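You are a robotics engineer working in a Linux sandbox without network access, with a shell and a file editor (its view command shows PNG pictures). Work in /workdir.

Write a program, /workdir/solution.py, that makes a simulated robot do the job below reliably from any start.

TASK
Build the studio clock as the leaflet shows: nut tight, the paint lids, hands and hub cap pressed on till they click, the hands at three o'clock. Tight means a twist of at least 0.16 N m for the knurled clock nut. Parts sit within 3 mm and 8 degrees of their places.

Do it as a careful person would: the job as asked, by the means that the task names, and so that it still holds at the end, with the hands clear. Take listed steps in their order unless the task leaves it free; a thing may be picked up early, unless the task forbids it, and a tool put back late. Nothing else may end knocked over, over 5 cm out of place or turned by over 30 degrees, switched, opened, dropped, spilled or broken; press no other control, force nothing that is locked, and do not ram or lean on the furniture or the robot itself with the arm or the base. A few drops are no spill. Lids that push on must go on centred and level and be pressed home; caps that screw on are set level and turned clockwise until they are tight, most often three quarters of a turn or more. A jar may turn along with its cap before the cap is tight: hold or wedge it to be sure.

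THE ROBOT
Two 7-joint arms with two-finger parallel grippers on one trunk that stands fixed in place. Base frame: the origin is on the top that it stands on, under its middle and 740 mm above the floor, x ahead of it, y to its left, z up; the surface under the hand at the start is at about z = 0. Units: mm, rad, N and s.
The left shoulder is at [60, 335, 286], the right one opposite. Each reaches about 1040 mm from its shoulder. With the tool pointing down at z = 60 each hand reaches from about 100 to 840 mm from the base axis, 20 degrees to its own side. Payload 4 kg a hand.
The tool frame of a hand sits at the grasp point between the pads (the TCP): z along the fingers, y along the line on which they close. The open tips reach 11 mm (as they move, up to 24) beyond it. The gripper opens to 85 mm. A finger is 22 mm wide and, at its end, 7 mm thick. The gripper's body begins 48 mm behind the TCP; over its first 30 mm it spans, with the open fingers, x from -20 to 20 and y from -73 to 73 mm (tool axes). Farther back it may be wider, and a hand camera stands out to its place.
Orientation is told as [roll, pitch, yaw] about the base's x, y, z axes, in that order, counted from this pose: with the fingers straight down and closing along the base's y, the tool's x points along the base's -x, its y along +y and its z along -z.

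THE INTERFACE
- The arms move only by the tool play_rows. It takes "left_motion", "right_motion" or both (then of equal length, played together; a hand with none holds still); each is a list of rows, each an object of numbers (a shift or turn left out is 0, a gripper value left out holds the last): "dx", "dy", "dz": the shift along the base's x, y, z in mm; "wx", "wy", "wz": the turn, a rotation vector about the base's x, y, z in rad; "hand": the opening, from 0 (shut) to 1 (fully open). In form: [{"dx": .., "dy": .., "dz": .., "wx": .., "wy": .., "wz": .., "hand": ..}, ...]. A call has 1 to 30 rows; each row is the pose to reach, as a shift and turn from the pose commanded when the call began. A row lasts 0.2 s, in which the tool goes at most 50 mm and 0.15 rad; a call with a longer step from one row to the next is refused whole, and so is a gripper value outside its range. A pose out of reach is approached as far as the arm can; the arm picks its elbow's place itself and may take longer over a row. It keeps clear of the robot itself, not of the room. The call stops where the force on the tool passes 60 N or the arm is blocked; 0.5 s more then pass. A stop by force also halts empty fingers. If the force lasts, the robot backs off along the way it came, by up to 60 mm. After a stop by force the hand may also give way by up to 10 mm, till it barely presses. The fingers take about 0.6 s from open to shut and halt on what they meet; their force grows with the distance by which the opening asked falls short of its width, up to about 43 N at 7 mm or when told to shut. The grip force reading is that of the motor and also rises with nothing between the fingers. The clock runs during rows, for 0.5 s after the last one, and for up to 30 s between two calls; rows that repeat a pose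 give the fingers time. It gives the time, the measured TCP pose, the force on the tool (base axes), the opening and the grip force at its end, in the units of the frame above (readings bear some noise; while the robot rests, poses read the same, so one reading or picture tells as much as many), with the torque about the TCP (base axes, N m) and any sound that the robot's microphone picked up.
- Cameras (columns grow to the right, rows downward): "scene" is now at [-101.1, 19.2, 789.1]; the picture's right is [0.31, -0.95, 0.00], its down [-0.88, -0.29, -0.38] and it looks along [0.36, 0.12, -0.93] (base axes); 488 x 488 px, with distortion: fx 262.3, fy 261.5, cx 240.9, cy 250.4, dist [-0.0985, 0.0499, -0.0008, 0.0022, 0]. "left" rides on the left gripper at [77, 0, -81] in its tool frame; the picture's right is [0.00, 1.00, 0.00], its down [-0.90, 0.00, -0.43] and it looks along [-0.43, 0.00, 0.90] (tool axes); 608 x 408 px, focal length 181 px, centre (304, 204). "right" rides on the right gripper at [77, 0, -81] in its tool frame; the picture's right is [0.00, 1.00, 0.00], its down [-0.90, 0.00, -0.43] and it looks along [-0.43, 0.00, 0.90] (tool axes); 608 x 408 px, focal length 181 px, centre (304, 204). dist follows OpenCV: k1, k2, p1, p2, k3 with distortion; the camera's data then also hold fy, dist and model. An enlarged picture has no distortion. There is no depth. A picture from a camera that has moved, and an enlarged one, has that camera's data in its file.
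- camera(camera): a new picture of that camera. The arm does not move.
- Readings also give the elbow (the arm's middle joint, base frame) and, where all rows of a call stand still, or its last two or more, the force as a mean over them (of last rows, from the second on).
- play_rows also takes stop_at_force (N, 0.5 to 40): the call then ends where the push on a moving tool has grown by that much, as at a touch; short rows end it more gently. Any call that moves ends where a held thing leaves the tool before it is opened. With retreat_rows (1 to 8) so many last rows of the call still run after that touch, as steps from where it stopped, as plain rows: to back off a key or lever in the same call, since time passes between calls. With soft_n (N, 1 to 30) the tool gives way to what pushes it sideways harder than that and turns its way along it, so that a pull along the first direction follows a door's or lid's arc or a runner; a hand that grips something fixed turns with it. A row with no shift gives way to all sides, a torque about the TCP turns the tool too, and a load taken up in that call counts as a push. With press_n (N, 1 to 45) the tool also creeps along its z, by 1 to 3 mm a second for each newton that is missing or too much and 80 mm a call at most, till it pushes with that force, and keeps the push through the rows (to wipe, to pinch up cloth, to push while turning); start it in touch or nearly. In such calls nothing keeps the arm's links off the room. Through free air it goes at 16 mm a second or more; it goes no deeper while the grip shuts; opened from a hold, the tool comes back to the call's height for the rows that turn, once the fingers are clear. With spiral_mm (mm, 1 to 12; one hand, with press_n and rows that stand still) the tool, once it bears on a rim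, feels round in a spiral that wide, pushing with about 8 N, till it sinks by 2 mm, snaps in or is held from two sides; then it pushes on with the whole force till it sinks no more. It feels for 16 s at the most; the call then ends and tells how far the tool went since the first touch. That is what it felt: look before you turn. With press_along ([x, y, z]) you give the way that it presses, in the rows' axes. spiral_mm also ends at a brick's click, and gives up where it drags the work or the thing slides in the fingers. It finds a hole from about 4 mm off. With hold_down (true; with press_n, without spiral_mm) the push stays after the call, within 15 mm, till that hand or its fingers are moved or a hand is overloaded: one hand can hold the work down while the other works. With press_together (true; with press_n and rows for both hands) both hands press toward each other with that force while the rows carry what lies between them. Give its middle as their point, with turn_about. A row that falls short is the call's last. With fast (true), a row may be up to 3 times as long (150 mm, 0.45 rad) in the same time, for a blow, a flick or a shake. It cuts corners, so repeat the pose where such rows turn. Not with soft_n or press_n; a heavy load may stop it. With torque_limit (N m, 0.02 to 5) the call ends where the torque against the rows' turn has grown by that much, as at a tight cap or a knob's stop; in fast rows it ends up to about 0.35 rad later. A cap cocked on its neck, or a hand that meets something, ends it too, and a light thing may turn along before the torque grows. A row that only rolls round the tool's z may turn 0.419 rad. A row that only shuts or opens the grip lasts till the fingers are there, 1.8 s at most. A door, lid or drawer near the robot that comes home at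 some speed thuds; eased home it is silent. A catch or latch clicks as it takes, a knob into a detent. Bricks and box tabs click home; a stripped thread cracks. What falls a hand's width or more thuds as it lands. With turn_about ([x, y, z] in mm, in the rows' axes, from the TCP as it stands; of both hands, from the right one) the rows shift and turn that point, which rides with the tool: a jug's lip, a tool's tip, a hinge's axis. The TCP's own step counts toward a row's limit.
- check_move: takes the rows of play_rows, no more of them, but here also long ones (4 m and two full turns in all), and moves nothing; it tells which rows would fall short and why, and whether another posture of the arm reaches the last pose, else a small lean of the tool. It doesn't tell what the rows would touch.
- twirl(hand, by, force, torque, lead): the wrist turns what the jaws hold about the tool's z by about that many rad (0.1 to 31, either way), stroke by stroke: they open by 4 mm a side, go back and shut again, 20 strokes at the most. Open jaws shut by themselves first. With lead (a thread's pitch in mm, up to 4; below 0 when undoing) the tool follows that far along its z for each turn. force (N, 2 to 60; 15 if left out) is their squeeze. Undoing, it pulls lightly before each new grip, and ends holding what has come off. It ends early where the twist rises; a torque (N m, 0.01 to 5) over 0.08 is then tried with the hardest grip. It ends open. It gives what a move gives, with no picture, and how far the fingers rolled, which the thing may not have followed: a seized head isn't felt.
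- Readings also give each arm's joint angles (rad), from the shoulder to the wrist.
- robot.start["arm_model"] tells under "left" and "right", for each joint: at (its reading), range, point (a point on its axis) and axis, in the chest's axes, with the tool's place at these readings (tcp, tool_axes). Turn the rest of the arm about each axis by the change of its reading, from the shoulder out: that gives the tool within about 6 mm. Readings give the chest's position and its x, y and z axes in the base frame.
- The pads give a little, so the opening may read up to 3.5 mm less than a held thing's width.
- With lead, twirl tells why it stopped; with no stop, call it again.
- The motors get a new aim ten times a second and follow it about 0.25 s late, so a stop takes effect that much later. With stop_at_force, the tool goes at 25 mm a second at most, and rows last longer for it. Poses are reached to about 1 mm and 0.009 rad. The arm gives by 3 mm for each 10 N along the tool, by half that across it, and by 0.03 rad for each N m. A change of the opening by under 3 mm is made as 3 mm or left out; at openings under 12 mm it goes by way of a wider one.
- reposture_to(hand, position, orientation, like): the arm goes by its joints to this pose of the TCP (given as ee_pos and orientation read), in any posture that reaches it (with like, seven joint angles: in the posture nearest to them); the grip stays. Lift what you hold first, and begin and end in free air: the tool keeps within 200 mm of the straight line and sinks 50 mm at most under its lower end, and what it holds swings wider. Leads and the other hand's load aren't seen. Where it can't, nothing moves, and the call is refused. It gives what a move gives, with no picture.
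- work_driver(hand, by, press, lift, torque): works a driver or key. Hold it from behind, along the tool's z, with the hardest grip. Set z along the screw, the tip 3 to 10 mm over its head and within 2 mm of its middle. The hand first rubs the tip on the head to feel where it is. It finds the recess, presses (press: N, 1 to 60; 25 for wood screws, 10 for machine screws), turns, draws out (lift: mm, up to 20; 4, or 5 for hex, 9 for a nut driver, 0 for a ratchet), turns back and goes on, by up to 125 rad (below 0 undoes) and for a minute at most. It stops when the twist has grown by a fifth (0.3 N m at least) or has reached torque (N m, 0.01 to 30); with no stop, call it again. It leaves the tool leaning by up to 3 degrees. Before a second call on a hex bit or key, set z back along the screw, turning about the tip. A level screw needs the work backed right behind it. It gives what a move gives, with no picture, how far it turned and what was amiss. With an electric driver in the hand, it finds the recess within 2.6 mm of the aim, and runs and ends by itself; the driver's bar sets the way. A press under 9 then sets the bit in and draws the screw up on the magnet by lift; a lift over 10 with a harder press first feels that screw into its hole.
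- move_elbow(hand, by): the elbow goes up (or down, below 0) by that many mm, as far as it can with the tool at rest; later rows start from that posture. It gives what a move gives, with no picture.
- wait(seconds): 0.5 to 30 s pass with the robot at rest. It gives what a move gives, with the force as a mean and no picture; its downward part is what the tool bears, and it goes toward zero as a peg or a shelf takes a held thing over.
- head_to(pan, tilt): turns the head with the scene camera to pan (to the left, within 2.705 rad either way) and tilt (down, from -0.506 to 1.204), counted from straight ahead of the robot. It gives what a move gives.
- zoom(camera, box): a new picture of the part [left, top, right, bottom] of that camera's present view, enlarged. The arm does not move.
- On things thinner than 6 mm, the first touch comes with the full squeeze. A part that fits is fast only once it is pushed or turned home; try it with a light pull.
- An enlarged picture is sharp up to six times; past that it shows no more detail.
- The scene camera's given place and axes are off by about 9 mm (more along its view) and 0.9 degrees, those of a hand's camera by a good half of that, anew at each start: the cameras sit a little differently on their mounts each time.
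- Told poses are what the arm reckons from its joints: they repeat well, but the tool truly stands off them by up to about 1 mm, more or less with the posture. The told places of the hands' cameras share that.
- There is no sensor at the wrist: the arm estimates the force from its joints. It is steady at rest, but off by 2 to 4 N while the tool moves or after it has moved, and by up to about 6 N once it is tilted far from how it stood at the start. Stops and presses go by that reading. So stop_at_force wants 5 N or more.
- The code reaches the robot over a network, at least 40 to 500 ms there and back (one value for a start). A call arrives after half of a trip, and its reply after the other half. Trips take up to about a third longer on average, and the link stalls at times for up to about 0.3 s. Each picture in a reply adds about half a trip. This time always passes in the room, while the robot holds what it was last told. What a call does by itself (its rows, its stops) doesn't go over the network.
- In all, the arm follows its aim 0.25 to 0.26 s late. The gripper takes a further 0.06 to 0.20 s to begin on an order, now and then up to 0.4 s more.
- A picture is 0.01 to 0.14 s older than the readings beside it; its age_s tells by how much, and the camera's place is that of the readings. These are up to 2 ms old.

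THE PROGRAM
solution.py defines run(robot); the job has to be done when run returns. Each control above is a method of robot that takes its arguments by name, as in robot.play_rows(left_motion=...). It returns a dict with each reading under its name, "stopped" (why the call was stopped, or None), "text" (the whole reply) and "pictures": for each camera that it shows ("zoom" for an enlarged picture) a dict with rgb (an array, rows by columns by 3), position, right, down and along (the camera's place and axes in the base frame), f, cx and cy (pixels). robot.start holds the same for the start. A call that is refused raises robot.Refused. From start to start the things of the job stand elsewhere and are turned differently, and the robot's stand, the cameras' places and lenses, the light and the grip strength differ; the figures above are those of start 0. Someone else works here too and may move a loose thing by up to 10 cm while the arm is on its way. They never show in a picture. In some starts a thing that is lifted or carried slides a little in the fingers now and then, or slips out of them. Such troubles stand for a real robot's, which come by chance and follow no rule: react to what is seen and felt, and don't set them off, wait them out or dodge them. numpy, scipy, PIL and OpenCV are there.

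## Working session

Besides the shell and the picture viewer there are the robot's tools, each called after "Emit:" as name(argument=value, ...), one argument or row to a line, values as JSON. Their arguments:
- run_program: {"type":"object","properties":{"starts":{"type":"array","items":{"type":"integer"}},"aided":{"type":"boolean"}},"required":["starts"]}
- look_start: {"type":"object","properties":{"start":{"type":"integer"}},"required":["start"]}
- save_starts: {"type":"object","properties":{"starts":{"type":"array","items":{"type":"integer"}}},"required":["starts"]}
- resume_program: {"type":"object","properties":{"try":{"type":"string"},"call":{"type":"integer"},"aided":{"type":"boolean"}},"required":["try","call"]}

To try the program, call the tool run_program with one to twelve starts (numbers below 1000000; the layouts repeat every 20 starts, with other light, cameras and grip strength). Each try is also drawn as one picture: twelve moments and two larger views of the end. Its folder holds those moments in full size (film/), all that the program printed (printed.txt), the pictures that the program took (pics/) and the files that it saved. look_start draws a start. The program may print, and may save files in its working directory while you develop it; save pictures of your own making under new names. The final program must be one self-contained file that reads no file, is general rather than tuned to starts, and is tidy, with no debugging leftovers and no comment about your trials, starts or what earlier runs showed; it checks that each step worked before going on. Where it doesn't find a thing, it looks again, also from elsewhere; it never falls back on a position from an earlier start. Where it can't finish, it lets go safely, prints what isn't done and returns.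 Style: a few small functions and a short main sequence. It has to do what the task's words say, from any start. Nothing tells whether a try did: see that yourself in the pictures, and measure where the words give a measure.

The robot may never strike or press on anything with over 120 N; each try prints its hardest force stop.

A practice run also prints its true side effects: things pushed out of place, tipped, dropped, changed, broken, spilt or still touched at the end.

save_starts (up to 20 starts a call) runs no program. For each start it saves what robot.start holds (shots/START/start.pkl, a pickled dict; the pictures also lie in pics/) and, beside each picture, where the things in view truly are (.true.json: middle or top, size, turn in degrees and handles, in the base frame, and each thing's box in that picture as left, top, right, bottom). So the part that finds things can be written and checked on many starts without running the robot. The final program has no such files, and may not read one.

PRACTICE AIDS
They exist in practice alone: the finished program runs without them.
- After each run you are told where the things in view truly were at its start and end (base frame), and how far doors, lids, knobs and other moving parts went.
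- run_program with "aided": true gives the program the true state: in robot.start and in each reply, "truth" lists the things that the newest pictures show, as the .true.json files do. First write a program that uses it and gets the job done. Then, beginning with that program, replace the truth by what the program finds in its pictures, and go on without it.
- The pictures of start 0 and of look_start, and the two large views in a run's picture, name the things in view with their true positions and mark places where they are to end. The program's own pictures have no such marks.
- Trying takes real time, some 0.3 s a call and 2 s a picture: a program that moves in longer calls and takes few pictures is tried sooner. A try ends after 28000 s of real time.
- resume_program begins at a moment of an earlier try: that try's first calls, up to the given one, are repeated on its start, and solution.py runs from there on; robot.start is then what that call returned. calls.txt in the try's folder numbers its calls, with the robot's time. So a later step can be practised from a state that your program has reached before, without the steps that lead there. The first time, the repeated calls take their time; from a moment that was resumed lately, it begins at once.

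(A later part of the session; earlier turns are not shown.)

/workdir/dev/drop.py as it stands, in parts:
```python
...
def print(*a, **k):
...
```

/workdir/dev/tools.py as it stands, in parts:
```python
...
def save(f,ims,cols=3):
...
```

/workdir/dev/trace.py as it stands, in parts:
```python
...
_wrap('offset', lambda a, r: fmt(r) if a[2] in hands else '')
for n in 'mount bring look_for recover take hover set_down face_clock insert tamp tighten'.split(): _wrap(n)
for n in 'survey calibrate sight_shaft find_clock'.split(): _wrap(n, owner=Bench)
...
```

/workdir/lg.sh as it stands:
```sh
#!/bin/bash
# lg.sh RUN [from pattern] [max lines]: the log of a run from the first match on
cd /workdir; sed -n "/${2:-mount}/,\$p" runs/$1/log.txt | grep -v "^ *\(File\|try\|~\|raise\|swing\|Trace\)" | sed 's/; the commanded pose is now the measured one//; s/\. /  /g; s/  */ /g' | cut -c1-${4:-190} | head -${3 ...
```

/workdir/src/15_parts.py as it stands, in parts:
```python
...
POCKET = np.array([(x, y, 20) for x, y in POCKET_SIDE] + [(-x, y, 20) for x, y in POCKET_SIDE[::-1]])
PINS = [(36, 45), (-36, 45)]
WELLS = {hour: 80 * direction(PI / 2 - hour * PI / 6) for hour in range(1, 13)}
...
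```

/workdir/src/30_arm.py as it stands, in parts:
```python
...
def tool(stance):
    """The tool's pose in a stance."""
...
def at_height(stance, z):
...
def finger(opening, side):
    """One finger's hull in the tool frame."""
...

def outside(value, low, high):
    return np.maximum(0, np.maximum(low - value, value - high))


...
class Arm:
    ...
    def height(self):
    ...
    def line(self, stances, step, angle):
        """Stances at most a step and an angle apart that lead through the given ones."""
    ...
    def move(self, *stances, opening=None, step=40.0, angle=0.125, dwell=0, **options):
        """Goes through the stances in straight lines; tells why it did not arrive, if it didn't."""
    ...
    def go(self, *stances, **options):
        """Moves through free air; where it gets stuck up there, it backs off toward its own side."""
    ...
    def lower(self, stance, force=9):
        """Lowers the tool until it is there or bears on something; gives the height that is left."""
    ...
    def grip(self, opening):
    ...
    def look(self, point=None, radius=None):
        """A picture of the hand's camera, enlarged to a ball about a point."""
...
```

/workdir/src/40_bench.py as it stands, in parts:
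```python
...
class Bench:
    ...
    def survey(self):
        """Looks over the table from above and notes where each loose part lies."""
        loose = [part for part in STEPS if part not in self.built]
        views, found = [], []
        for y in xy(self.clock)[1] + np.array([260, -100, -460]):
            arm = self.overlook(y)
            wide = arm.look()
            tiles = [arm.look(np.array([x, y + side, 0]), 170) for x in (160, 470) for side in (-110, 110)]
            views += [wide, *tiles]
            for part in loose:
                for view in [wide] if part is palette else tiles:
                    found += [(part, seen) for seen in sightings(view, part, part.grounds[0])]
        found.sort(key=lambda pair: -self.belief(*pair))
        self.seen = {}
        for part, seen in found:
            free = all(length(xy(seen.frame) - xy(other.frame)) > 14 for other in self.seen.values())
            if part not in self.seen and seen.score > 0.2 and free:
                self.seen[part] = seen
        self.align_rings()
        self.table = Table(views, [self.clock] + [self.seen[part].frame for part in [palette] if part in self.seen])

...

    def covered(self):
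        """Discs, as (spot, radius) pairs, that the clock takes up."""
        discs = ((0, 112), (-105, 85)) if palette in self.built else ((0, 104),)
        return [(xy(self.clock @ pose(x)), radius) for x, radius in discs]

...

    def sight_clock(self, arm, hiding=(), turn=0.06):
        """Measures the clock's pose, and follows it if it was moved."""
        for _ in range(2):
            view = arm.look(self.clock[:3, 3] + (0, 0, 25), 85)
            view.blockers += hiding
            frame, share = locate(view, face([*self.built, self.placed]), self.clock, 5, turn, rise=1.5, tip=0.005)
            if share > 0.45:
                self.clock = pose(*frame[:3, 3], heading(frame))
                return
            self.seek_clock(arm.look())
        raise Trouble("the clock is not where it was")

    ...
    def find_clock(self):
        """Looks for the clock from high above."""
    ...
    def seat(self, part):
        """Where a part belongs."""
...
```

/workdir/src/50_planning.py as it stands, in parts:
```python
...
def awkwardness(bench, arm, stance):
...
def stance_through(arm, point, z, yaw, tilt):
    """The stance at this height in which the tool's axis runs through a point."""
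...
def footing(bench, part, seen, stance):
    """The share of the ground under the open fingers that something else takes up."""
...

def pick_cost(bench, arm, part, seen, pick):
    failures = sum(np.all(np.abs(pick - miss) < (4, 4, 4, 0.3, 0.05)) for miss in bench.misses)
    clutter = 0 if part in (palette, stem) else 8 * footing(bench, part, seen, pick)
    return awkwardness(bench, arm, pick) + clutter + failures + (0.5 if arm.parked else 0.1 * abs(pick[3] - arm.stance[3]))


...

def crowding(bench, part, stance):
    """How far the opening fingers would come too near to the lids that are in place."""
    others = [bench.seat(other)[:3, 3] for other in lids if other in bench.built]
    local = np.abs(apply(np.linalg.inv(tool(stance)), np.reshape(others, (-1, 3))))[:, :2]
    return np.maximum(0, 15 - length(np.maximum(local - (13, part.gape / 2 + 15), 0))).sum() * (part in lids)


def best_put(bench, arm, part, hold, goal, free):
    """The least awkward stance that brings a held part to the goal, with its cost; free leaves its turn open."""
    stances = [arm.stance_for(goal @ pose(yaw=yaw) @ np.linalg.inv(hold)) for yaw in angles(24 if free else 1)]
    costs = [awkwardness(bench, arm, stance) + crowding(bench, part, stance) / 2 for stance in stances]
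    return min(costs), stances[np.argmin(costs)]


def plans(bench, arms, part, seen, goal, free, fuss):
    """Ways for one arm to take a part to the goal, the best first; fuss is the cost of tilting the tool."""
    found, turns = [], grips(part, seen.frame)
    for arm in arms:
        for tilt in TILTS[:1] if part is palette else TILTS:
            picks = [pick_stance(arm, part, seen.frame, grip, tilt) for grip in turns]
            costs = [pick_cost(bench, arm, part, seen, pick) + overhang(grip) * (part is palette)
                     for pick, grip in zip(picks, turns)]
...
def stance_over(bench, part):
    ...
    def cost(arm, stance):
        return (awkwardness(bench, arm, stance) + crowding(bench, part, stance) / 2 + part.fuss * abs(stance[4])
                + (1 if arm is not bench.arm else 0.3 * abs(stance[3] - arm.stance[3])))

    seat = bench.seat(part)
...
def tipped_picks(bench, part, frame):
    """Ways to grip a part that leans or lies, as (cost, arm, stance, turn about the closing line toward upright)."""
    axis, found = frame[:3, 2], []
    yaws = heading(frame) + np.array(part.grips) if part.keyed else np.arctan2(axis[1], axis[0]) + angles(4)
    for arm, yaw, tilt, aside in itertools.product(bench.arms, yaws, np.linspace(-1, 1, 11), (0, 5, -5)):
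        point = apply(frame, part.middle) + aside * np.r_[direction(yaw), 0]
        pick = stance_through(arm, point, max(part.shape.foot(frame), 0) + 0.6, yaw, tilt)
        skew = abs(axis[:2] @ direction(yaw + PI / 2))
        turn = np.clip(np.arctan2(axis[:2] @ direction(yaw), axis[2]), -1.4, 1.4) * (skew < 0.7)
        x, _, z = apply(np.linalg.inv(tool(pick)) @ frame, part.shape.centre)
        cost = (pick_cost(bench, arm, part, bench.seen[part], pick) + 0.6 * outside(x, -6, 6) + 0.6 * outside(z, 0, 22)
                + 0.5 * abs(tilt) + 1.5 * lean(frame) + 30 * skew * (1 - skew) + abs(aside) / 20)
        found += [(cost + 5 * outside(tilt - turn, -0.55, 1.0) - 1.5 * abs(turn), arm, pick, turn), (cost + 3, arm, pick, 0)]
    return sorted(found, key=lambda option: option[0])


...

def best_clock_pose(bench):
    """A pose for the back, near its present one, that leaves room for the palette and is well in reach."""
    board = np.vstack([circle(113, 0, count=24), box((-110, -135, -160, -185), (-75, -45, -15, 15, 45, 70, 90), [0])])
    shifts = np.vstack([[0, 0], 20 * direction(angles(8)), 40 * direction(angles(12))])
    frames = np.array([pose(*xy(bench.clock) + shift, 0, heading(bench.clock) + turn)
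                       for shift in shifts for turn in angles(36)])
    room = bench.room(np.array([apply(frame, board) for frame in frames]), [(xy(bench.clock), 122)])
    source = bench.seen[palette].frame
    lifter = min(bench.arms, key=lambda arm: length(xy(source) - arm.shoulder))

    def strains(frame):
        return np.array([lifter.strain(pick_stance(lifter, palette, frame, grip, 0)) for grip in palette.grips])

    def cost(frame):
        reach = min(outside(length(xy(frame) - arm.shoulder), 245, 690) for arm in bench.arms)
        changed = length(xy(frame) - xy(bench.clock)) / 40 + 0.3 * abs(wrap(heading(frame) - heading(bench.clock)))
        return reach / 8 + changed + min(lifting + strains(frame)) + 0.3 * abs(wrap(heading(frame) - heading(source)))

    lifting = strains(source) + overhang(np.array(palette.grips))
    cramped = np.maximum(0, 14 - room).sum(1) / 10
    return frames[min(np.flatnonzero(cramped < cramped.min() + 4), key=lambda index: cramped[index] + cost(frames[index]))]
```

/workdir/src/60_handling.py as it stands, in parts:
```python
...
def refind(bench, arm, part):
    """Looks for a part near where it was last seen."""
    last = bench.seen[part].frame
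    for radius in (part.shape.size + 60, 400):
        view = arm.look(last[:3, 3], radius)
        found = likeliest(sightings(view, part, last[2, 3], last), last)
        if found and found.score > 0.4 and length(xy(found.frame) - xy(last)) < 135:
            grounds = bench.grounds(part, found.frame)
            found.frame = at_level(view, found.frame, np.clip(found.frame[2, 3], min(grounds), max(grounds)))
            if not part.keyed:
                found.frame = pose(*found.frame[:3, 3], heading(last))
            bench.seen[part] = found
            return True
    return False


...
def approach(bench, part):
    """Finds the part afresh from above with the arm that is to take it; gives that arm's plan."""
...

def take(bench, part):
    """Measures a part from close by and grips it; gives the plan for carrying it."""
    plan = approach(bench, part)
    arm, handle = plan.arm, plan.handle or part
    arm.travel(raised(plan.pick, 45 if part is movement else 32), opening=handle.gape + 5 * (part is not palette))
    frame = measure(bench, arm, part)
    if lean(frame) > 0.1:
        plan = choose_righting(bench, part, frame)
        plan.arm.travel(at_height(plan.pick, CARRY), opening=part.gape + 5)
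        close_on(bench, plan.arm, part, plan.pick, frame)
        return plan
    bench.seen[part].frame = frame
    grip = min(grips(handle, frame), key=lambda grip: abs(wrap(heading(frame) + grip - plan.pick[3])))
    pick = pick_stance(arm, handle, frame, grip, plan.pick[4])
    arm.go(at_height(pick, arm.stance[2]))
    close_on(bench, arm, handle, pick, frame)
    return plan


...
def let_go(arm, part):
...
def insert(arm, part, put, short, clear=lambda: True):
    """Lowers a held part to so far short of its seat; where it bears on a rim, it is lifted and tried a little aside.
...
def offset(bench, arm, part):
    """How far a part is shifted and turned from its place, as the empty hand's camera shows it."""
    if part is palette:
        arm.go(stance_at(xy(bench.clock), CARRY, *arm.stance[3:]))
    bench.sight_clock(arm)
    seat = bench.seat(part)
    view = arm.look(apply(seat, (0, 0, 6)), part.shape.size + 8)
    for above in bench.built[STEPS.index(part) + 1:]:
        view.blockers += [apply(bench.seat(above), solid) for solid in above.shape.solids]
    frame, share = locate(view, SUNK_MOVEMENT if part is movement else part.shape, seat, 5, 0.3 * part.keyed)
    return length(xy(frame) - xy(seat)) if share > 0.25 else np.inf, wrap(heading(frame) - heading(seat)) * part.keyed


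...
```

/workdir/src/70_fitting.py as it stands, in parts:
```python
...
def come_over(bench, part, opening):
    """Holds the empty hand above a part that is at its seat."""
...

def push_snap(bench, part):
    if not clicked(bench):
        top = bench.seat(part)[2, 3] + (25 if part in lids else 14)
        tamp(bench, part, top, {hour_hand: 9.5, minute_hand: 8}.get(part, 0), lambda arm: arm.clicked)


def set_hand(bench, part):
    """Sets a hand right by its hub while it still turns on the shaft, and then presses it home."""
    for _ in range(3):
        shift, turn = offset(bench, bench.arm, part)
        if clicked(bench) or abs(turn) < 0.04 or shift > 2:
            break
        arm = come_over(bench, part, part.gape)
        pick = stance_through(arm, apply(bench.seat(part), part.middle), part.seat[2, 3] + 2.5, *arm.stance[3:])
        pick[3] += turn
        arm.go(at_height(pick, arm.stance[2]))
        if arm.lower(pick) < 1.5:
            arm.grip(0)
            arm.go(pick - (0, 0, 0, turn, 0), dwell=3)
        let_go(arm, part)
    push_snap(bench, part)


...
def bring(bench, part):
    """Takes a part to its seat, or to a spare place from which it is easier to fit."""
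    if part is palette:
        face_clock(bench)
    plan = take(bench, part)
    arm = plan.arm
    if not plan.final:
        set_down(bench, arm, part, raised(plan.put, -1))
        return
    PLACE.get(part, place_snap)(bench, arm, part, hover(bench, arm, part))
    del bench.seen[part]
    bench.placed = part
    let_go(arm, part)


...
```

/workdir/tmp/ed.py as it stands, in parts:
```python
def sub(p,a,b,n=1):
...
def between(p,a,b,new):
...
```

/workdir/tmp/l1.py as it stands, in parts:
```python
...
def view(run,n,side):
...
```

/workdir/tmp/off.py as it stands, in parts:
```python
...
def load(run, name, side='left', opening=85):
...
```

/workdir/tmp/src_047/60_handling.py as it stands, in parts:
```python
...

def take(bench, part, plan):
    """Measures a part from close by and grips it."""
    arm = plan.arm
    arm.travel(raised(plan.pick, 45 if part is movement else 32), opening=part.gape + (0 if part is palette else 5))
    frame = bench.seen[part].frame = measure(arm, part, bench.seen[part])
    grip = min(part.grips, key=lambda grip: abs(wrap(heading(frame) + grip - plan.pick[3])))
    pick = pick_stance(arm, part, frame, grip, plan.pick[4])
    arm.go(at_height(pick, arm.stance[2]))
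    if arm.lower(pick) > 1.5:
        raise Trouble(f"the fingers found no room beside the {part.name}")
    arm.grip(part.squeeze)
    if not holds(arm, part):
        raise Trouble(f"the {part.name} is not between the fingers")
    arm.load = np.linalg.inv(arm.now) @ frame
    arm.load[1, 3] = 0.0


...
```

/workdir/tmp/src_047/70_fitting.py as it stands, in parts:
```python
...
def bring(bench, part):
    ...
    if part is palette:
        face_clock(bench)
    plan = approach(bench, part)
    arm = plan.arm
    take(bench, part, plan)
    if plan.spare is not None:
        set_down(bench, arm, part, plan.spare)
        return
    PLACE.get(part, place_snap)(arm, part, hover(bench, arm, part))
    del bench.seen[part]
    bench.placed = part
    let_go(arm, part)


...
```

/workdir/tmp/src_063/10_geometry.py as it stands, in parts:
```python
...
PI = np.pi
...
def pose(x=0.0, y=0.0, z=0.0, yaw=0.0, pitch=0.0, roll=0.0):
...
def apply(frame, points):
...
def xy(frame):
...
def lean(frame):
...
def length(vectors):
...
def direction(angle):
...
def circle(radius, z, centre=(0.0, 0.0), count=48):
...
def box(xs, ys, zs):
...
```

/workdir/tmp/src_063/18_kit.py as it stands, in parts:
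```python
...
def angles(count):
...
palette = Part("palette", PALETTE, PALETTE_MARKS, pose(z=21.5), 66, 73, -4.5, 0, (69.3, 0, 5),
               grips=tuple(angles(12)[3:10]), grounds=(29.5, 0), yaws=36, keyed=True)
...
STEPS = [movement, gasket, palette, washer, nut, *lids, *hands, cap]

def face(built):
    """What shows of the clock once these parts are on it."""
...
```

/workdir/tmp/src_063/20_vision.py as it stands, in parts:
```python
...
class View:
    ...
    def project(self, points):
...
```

```bash
cd /workdir && ./lg.sh 069_start17 "mount white" 300 150 | sed -n '/DROP/,$p' | grep -v "seek_clock.*s0.[0-4]" | sed -n '15,40p';  ./lg.sh 069_start8 "mount nut" 300 170 | grep "survey .*nut\|refind\|NO " | sed 's/.*\(nut[^]]*]\).*/\1/' | head -12; python3 tmp/mont.py tmp/m.png 2 0.8 runs/069_start0/v219.jpg runs/069_start11/v272.jpg runs/069_start1/v229.jpg runs/069_start14/v262.jpg runs/069_start11/v152.jpg runs/069_start11/v205.jpg
```

```text
 TRUTH []
 bring white lid #828 t1455
 take white lid #828 t1455
 choose 0.5 left [354.88 300.09 9.18 2.36 0 ] [399.33 353.39 33.24 2.84 0 ] final True 
 refind True 0.57 [357.07 285.28 29 0 0 ]
 choose 0.0 left [357.07 285.28 38 1.83 0 ] [399.33 353.39 33.24 2.84 0 ] final True 
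 loc measure v184 s0.34 [358.03 281.43 28.87 0 0 ] d [ 0.96 -3.85 -0.13] 0.0
 crossing [357.49 284.56 22.44]
 tumbled v185 v186 0.04 [355.05 284.69 28.65] axis [ 0.37 -0.25 0.89]
 lower -0.3 [357.71 282.08 36.39 1.83 0 ] F[3.3 1.2 1.9] o34.7 
 grip 0 -> [358.25 282.19 36.49 1.83 0 ] F[2.9 1.2 1.6] o21.3 
 hover left white lid #840 t1485
 loc check_hold v187 s0.26 [400.97 353.13 76.5 57.58 0.08] d [1.66 0.08 0 ] 0.0
 held v188 s0.36 [ 0 -0.57 1.9 ] [ 0.01 -0 -0 ]
 loc sight_clock v189 s0.08 [362.52 290.5 -0.08 -64.36 0.06] d [ 5.63 4.93 -0.12] -2.3
 seek_clock False [356.89 285.57 0.04 -62.04 0 ]
 loc sight_clock v192 s0.08 [362.13 290.51 0.27 -64.4 0.07] d [5.24 4.93 0.22] -2.4
 seek_clock False [356.89 285.57 0.04 -62.04 0 ]
 !! TROUBLE the clock is not where it was
 recover white lid #846 t1490
 set_down left white lid #846 t1490
 lower 15.7 [357.72 282.93 52.4 1.83 0 ] F[ 1.5 3.1 -1.5] o20.7 stopped in row 2 (left hand): touch
 grip 30 -> [358.43 281.79 52.68 1.84 0 ] F[ 3.1 2.3 -0.6] o30.0 
 find_clock #850 t1499
 loc seek_clock v195 s0.72 [353.37 291.12 0.11 -59.5 0 ] d [-3.52 5.54 0.07] 2.5
 loc seek_clock v196 s0.71 [353.52 291.15 0.06 -59.5 0 ] d [-4.96 11.56 0.06] 0.5
 refind True 0.97 [250.92 -93.94 8 0 0 ]
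nute 0.93[365 -40.]
 refind False 0.31 [549.87 -84.79 8.82 0 0 ]
 refind False 0.31 [549.87 -84.79 8.82 0 0 ]
nute 0.95[365 -40.]
 refind False 0.33 [547 -84.37 8.92 0 0 ]
 refind False 0.33 [547 -84.37 8.92 0 0 ]
nute 0.93[365 -40.]
```

View /workdir/tmp/m.png

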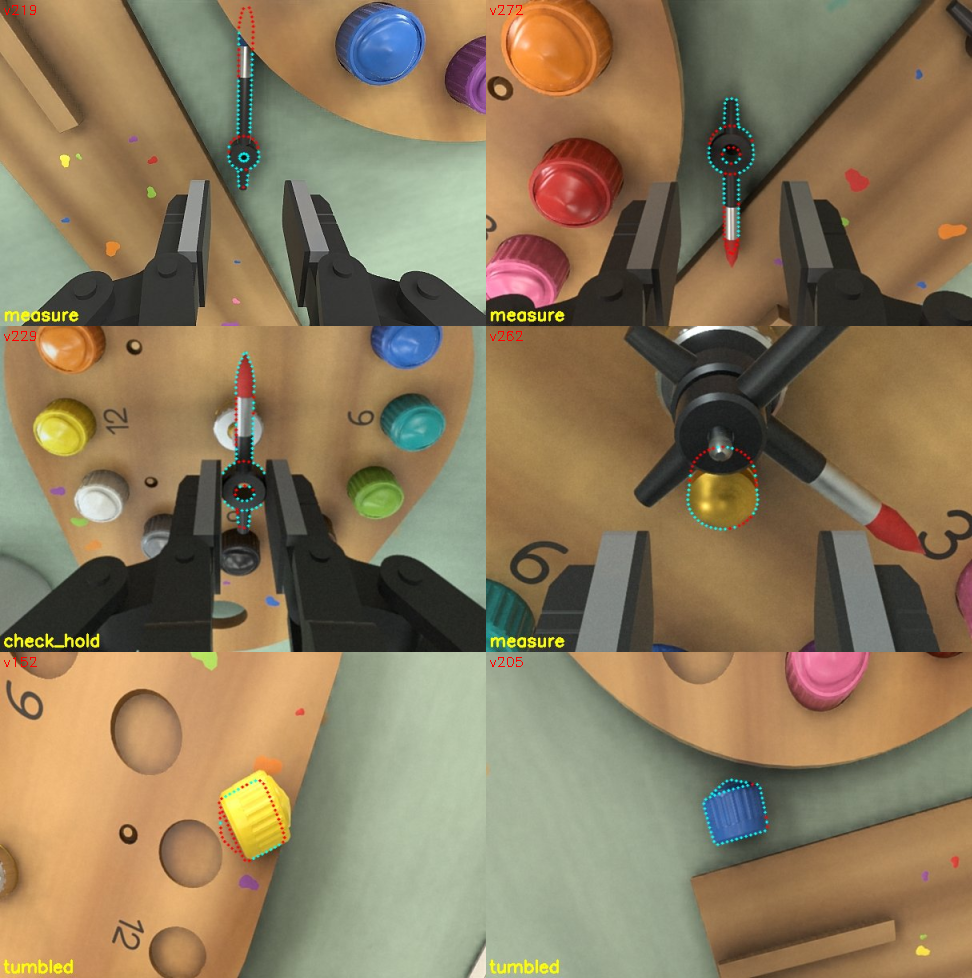

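```bash
cd /workdir && cat > tmp/outl.py <<'E'
from off import *
run='068_start122'
st=sorted(glob.glob(f'/workdir/runs/{run}/state*.pkl'),key=lambda s:int(s.split('state')[-1][:-4]))
D=pickle.load(open(st[5],'rb')); clock=D['rest']['clock']; print(st[5],clock[:3,3])
n=int(st[5].split('state')[-1][:-4])
names=sorted([p.split('/')[-1][:-4] for p in glob.glob(f'/workdir/runs/{run}/pics/*_left.png')])
print(names)
name=[x for x in names if int(x.split('_')[0])>n-30][0]; print(name)
v=load(run,name,'left')
X,Y=np.meshgrid(np.arange(-200,130,.5),np.arange(130,-130,-.5))
P=apply(clock,np.stack([X,Y,np.full_like(X,29.5)],-1))
im=cv2.remap(v.rgb,v.project(P).astype(np.float32),None,cv2.INTER_CUBIC).clip(0,255).astype(np.uint8)
for x in range(-200,130,20): cv2.line(im,(2*(x+200),0),(2*(x+200),520),(0,0,0) if x%100 else (255,0,0),1)
for y in range(-120,130,20): cv2.line(im,(0,2*(130-y)),(660,2*(130-y)),(0,0,0) if y%100 else (255,0,0),1)
PIL.Image.fromarray(im).resize((990,780)).save('/workdir/tmp/m.png')
E
cd tmp && python3 outl.py
```

```text
/workdir/runs/068_start122/state328.pkl [289.38 255.19  -0.34]
['000_left', '050_left', '057_left', '171_left', '174_left', '177_left', '180_left', '361_left', '600_left', '613_left', '619_left']
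361_left
```

View /workdir/tmp/m.png

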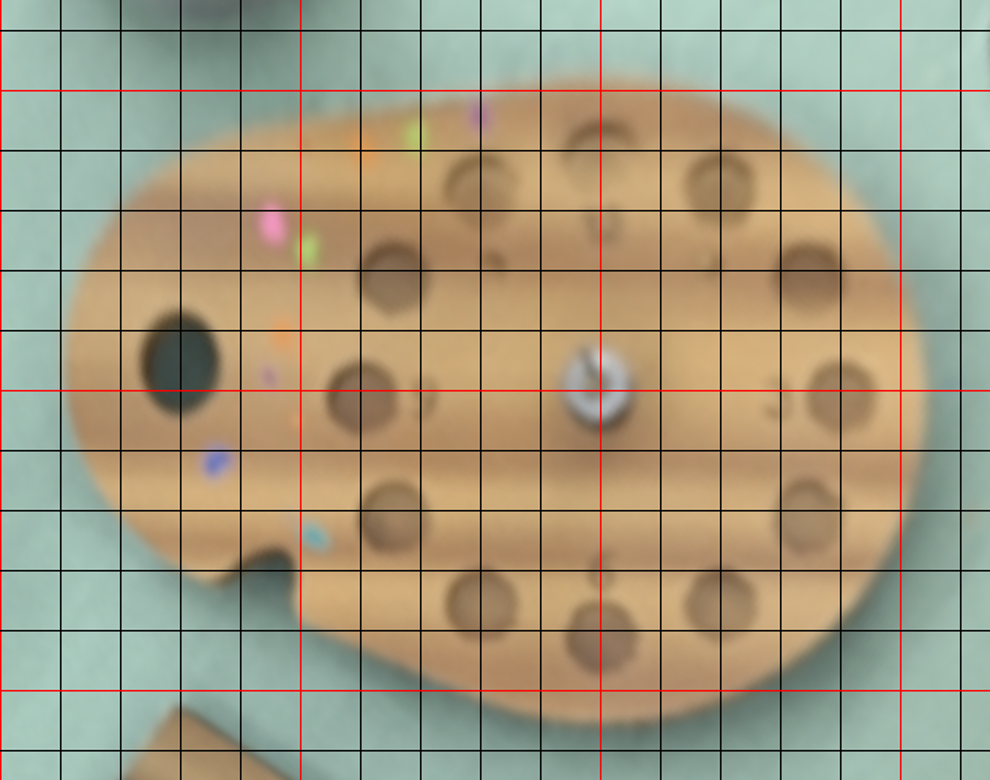

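```bash
cd /workdir && ./lg.sh 069_start5 "mount orange" 900 150 | sed '/mount yellow/,$d' | grep "tumbled\|choose_r\|TROUBLE\|grip 0" | sed 's/v[0-9]* v[0-9]* //; s/F\[.*\]//' | head -42 | paste - - - | cut -c1-230
```

```text
 grip 0 -> [154.07 -96.92 7.08 3.66 0 ]  o23.6 	 grip 0 -> [317.33 324.24 89.38 2.87 0 ]  o0.0 	 !! TROUBLE drop
 tumbled 0.68 [310.82 322.49 44.62] axis [ 0.46 0.11 -0.88]	 choose_righting 2.8 left [315.51 323.57 25.04 3.37 -0.6 ] [126.61 -91.96 5.79 0.52 0.8 ]	 grip 0 -> [316.13 322.99 29.9 3.37 -0.6 ]  o23.9 
 tumbled 0.73 [126.25 -87.28 10.76] axis [-0.82 -0.57 -0 ]	 choose_righting 2.5 left [115.54 -94.65 0.6 2.17 0 ] [ 307.92 -271.2 1.7 2.09 -0 ]	 grip 0 -> [115.49 -94.81 0.58 2.17 -0 ]  o21.3 
 tumbled 0.74 [ 316.42 -266.68 11.26] axis [-0.87 -0.5 -0.02]	 choose_righting 2.4 left [ 305.13 -273.13 0.6 2.09 0 ] [127.92 -91.2 1.4 2.09 0 ]	 grip 0 -> [ 305.48 -273.07 0.68 2.09 0 ]  o21.3 
 tumbled 0.73 [135.75 -85.89 10.62] axis [-0.86 -0.5 -0 ]	 choose_righting 2.5 left [124.52 -92.43 0.6 2.1 0 ] [ 307.92 -271.2 1.82 2.09 0 ]	 grip 0 -> [124.45 -92.18 1.26 2.1 -0 ]  o21.3 
 tumbled 0.73 [ 316.99 -266.74 10.92] axis [-0.87 -0.5 -0.01]	 choose_righting 2.4 left [ 305.74 -273.26 0.6 2.1 0 ] [127.92 -91.2 1.59 2.09 0 ]	 grip 0 -> [ 305.09 -273.25 0.46 2.1 -0 ]  o21.3 
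 tumbled 0.74 [136.43 -85.96 9.8 ] axis [-0.86 -0.51 0 ]	 choose_righting 2.5 left [125.24 -92.58 0.6 2.1 0 ] [ 307.92 -271.2 2.6 2.09 0 ]	 grip 0 -> [125.45 -92.68 0.96 2.1 -0 ]  o21.3 
 tumbled 0.76 [ 316.7 -266.32 11.63] axis [-0.87 -0.49 -0.03]	 choose_righting 2.5 left [ 305.39 -272.72 0.6 2.09 0 ] [127.92 -91.2 1.15 2.09 -0 ]	 grip 0 -> [ 305.36 -272.64 0.65 2.09 -0.01]  o21.3 
 tumbled 0.74 [135.95 -86.13 10.49] axis [-0.86 -0.51 0 ]	 choose_righting 2.5 left [124.73 -92.71 0.6 2.1 0 ] [ 307.92 -271.2 1.91 2.09 0 ]	 grip 0 -> [124.76 -93.35 0.85 2.11 -0.01]  o21.3 
 tumbled 0.76 [ 316.66 -266.18 11.8 ] axis [-0.86 -0.5 -0.01]	 choose_righting 2.4 left [ 305.42 -272.71 0.6 2.1 0 ] [127.92 -91.2 0.8 2.09 -0 ]	 grip 0 -> [ 305.43 -272.98 0.78 2.1 -0 ]  o21.3 
 tumbled 0.75 [136.39 -85.05 9.99] axis [-0.86 -0.51 0 ]	 choose_righting 2.5 left [125.2 -91.67 0.6 2.1 0 ] [ 307.92 -271.2 2.41 2.09 0 ]	 grip 0 -> [125.52 -91.6 1.08 2.1 0 ]  o21.3 
 tumbled 0.73 [ 316.52 -266.63 10.73] axis [-0.87 -0.49 -0.02]	 choose_righting 2.5 left [ 305.21 -273.04 0.6 2.09 0 ] [127.92 -91.2 2 2.09 0 ]	 grip 0 -> [ 305.27 -273.42 0.58 2.08 -0 ]  o21.3 
 tumbled 0.72 [135.97 -85.87 10.61] axis [-0.86 -0.5 0 ]	 choose_righting 2.5 left [124.73 -92.4 0.6 2.1 0 ] [ 307.92 -271.2 1.79 2.09 -0 ]	 grip 0 -> [124.25 -92.38 1.06 2.1 -0 ]  o21.3 
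 tumbled 0.73 [ 316.71 -266.7 10.94] axis [-0.87 -0.5 -0.01]	 choose_righting 2.4 left [ 305.42 -273.14 0.6 2.09 0 ] [127.92 -91.2 1.67 2.09 0 ]	 grip 0 -> [ 305.3 -272.96 0.4 2.09 0 ]  o21.3 
```

```bash
cd /workdir && cat > tmp/e3.py <<'E'
import sys; sys.path.insert(0,'/workdir/tmp')
from ed import *
sub('15','''PINS = [''','''BOARD = [(-102 * share, 11 * share, 107.5 - 30.5 * share) for share in np.linspace(0, 1, 5)]    # the palette as discs
PINS = [''')
sub('18','''def face(built):''','''def columns(built):
    """The clock with these parts on it as upright cylinders, in rows of x, y, radius and height."""
    rows = [(0, 0, 100, 17)] + [(0, 0, 11, 66)] * (movement in built) + [(*disc, 26) for disc in BOARD] * (palette in built)
    rows += [(*xy(part.seat), 12, 45) for part in lids if part in built]
    rows += [(*xy(part.seat @ pose(x)), 5, 58) for part in hands if part in built for x in np.arange(-15, part.shape.size, 6)]
    return np.array(rows)


def face(built):''')
sub('30','''def outside(value''','''def finger_skin(opening):
    """Points on the lower part of both fingers, in the tool frame."""
    end = finger(opening, 1)[0, 2]
    return np.vstack([box(np.linspace(-half, half, 5), side * (opening / 2 + np.linspace(0, thick, 3)), [end - rise])
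                      for half, thick, rise in ((11, 7.5, 0), (13, 14, 8), (14, 19, 20), (15, 24, 32)) for side in (1, -1)])


def outside(value''')
between('40','''    def covered(self):''','''    def sight_clock(''','''    def gap(self, points):
        """How far these points are from what the clock has at their heights."""
        rows, local = columns(self.built), apply(np.linalg.inv(self.clock), points)
        gaps = length(local[..., None, :2] - rows[:, :2]) - rows[:, 2]
        return np.where(local[..., 2:] < rows[:, 3], gaps, np.inf).min(-1)

    def grounds(self, part, frame):
        """The heights at which a part may lie there; a low one fits under the palette's rim."""
        if part is not palette and self.gap(frame[:3, 3] * (1, 1, 0)) < (5 if part in lids else -9):
            return (29 if palette in self.built else 20,)
        return part.grounds

    def room(self, points, clock=True):
        """How far these points are from all that lies on the table, the clock included or not."""
        taken = [(xy(seen.frame), min(part.shape.size, 40)) for part, seen in self.seen.items()]
        discs = [(xy(self.clock @ pose(x, y)), radius) for x, y, radius, _ in columns(self.built)]
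        if clock:
            return self.table.room(points, taken + [(spot, radius + 4) for spot, radius in discs], [])
        return self.table.room(points, taken, [(spot, radius + 22) for spot, radius in discs])

    def masked(self, view, parts=None):
        """Hides fitted parts in a picture, lest they be taken for others; by default all that stand on the palette."""
        for part in self.built[STEPS.index(washer):] if parts is None else parts:
            view.blockers.append(apply(self.seat(part), part.shape.bulk * (1.15, 1.15, 1)))
        return view

''')
sub('40','''            wide = arm.look()
            tiles = [arm.look(np.array([x, y + side, 0]), 170) for''','''            wide = arm.look()
            tiles = [self.masked(arm.look(np.array([x, y + side, 0]), 170)) for''')
sub('50',''', [(xy(bench.clock), 122)])''',', clock=False)')
between('50','''def pick_cost(''','''def best_put(''','''def crowding(bench, part, stance):
    """How far fingers that are opened for a part come too near to the clock."""
    return max(0, 3 - bench.gap(apply(tool(stance), finger_skin(part.gape + 2))).min())


def pick_cost(bench, arm, part, seen, pick):
    failures = sum(np.all(np.abs(pick - miss) < (4, 4, 4, 0.3, 0.05)) for miss in bench.misses)
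    clutter = 0 if part in (palette, stem) else 8 * footing(bench, part, seen, pick) + min(crowding(bench, part, pick), 6)
    return awkwardness(bench, arm, pick) + clutter + failures + (0.5 if arm.parked else 0.1 * abs(pick[3] - arm.stance[3]))


def put_cost(bench, arm, part, put):
    return awkwardness(bench, arm, put) + (crowding(bench, part, put) / 2 if part in lids else 0)


def overhang(grip):
    """The cost of holding the palette by two wells that are far from its heavy end."""
    return 0.6 * (grip - PI) ** 2


''')
sub('50','''    costs = [awkwardness(bench, arm, stance) + crowding(bench, part, stance) / 2 for stance in stances]
''','''    costs = [put_cost(bench, arm, part, stance) for stance in stances]
''')
sub('50','''        return (awkwardness(bench, arm, stance) + crowding(bench, part, stance) / 2 + part.fuss * abs(stance[4])
                + (1 if arm is not bench.arm else 0.3 * abs(stance[3] - arm.stance[3])))
''','''        change = 0.3 * abs(stance[3] - arm.stance[3]) if arm is bench.arm else 1
        return awkwardness(bench, arm, stance) + part.fuss * abs(stance[4]) + change
''')
sub('50',''' -1.4, 1.4) * (skew < 0.7)''',' -1.4, 1.4)')
sub('50','''                + 0.5 * abs(tilt) + 1.5 * lean(frame) + 30 * skew * (1 - skew) + abs(aside) / 20)
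        found += [(cost + 5 * outside(tilt - turn, -0.55, 1.0) - 1.5 * abs(turn), arm, pick, turn), (cost + 3, arm, pick, 0)]
''','''                + 0.5 * abs(tilt) + 1.5 * lean(frame) + abs(aside) / 20)
        found.append((cost + 30 * skew + 5 * outside(tilt - turn, -0.55, 1.0) - 1.5 * abs(turn), arm, pick, turn))
        found.append((cost + 30 * skew * (1 - skew) + 3, arm, pick, 0))
''')
sub('50','''def best_clock_pose(bench):
    """A pose for the back, near its present one, that leaves room for the palette and is well in reach."""
    board = np.vstack([circle(113, 0, count=24), box((-110, -135, -160, -185), (-75, -45, -15, 15, 45, 70, 90), [0])])
''','''def cramping(bench, frames):
    """For each of these poses of the clock, how short of room the palette would be."""
    board = np.vstack([circle(113, 0, count=24), box((-110, -135, -160, -185), (-75, -45, -15, 15, 45, 70, 90), [0])])
    return np.maximum(0, 14 - bench.room(np.array([apply(frame, board) for frame in frames]), clock=False)).sum(1) / 10


def best_shift(bench, spot):
    """A short shift of the clock that takes it away from a spot and into nothing else."""
    shifts = np.c_[25 * direction(angles(12)), np.zeros(12)]
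    costs = cramping(bench, [pose(*shift) @ bench.clock for shift in shifts]) - bench.gap((*spot, 0) - shifts) / 2
    return shifts[costs.argmin()]


def best_clock_pose(bench):
    """A pose for the back, near its present one, that leaves room for the palette and is well in reach."""
''')
sub('50','''    room = bench.room(np.array([apply(frame, board) for frame in frames]), clock=False)
    source''','''    source''')
sub('50','''    cramped = np.maximum(0, 14 - room).sum(1) / 10
''','''    cramped = cramping(bench, frames)
''')
sub('60','''        view = arm.look(last[:3, 3], radius)
''','''        view = bench.masked(arm.look(last[:3, 3], radius))
''')
sub('60','''    view = arm.look(apply(seat, (0, 0, 6)), part.shape.size + 8)
    for above in bench.built[STEPS.index(part) + 1:]:
        view.blockers += [apply(bench.seat(above), solid) for solid in above.shape.solids]
''','''    view = bench.masked(arm.look(apply(seat, (0, 0, 6)), part.shape.size + 8), bench.built[STEPS.index(part) + 1:])
''')
sub('60','''def take(bench, part):
    """Measures a part from close by and grips it; gives the plan for carrying it."""
    plan = approach(bench, part)
''','''def take(bench, part, plan):
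    """Measures a part from close by and grips it; gives the plan for carrying it."""
''')
between('70','''        arm = come_over(bench, part, part.gape)
        pick = stance_through''','''    push_snap(bench, part)''','''        nudge_by(bench, part, turn=-turn)
''')
sub('70','''def set_hand(bench, part):''','''def nudge_by(bench, part, shift=(0, 0, 0), turn=0.0):
    """Grips a part that is on the shaft, and shifts or turns it with whatever it is fast to."""
    arm = come_over(bench, part, part.gape)
    pick = stance_through(arm, apply(bench.seat(part), part.middle), part.seat[2, 3] + 2.5, *arm.stance[3:])
    pick[3] -= turn
    arm.go(at_height(pick, arm.stance[2]))
    if arm.lower(pick) < 1.5:
        arm.grip(0)
        arm.move(pick + (*shift, turn, 0), step=4, dwell=3, stop_at_force=20)
    let_go(arm, part)


def make_room(bench, part):
    """Slides the clock away from a part that lies too close to it for the fingers."""
    topmost = [other for other in (nut, *hands) if other in bench.built][-1]
    shift = best_shift(bench, xy(bench.seen[part].frame))
    nudge_by(bench, topmost, shift)
    bench.clock = pose(*shift) @ bench.clock
    bench.find_clock()


def set_hand(bench, part):''')
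sub('70','''    plan = take(bench, part)
    arm = plan.arm
''','''    plan = approach(bench, part)
    if nut in bench.built and bench.seen[part].frame[2, 3] < 20 and crowding(bench, part, plan.pick) > 3:
        make_room(bench, part)
        return
    plan = take(bench, part, plan)
    arm = plan.arm
''')
E
python3 tmp/e3.py && sed -i 's/nudge_by/coax/g' src/70_fitting.py && sed -i "s/'mount bring look_for/'make_room mount bring look_for/" dev/trace.py && ./build.sh && python3 tmp/lint.py; grep -n "covered\|bench.room\|self.room" src/*.py | cut -c1-160
```

```text
long search 25
long spot 25
place_movement unused locals {'bench'}
place_gasket unused locals {'bench'}
place_palette unused locals {'bench'}
place_washer unused locals {'bench'}
place_snap unused locals {'bench'}
277 126     rows += [(*xy(part.seat @ pose(x)), 5, 58) for part in h
1866 lines
src/50_planning.py:106:    costs = 3 * outside(bench.room(spots), room, np.inf) + length(spots[:, :2] - xy(near)) / 10
src/50_planning.py:172:            cramped = outside(bench.room(body), 15, np.inf) @ (body[:, 2] < 55) / 30
src/50_planning.py:185:    return np.maximum(0, 14 - bench.room(np.array([apply(frame, board) for frame in frames]), clock=False)).sum(1) / 10
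```

```bash
cd /workdir && ls && cat build.sh && python3 tmp/lint.py; wc -l src/*.py
```

```text
build.sh
dev
lg.sh
log.txt
pics
rs.sh
runs
shots
solution.py
src
start0
tmp
tr.sh
#!/bin/bash
# build.sh [extra dev files]: concatenates the sources into solution.py
cd /workdir; cat src/*.py "$@" > solution.py
long search 25
long spot 25
place_movement unused locals {'bench'}
place_gasket unused locals {'bench'}
place_palette unused locals {'bench'}
place_washer unused locals {'bench'}
place_snap unused locals {'bench'}
277 126     rows += [(*xy(part.seat @ pose(x)), 5, 58) for part in h
1866 lines
  115 src/10_geometry.py
   43 src/15_parts.py
   64 src/17_colours.py
   68 src/18_kit.py
  233 src/20_vision.py
  125 src/25_finding.py
  258 src/30_arm.py
  212 src/40_bench.py
  215 src/50_planning.py
  200 src/60_handling.py
  332 src/70_fitting.py
 1865 total
```

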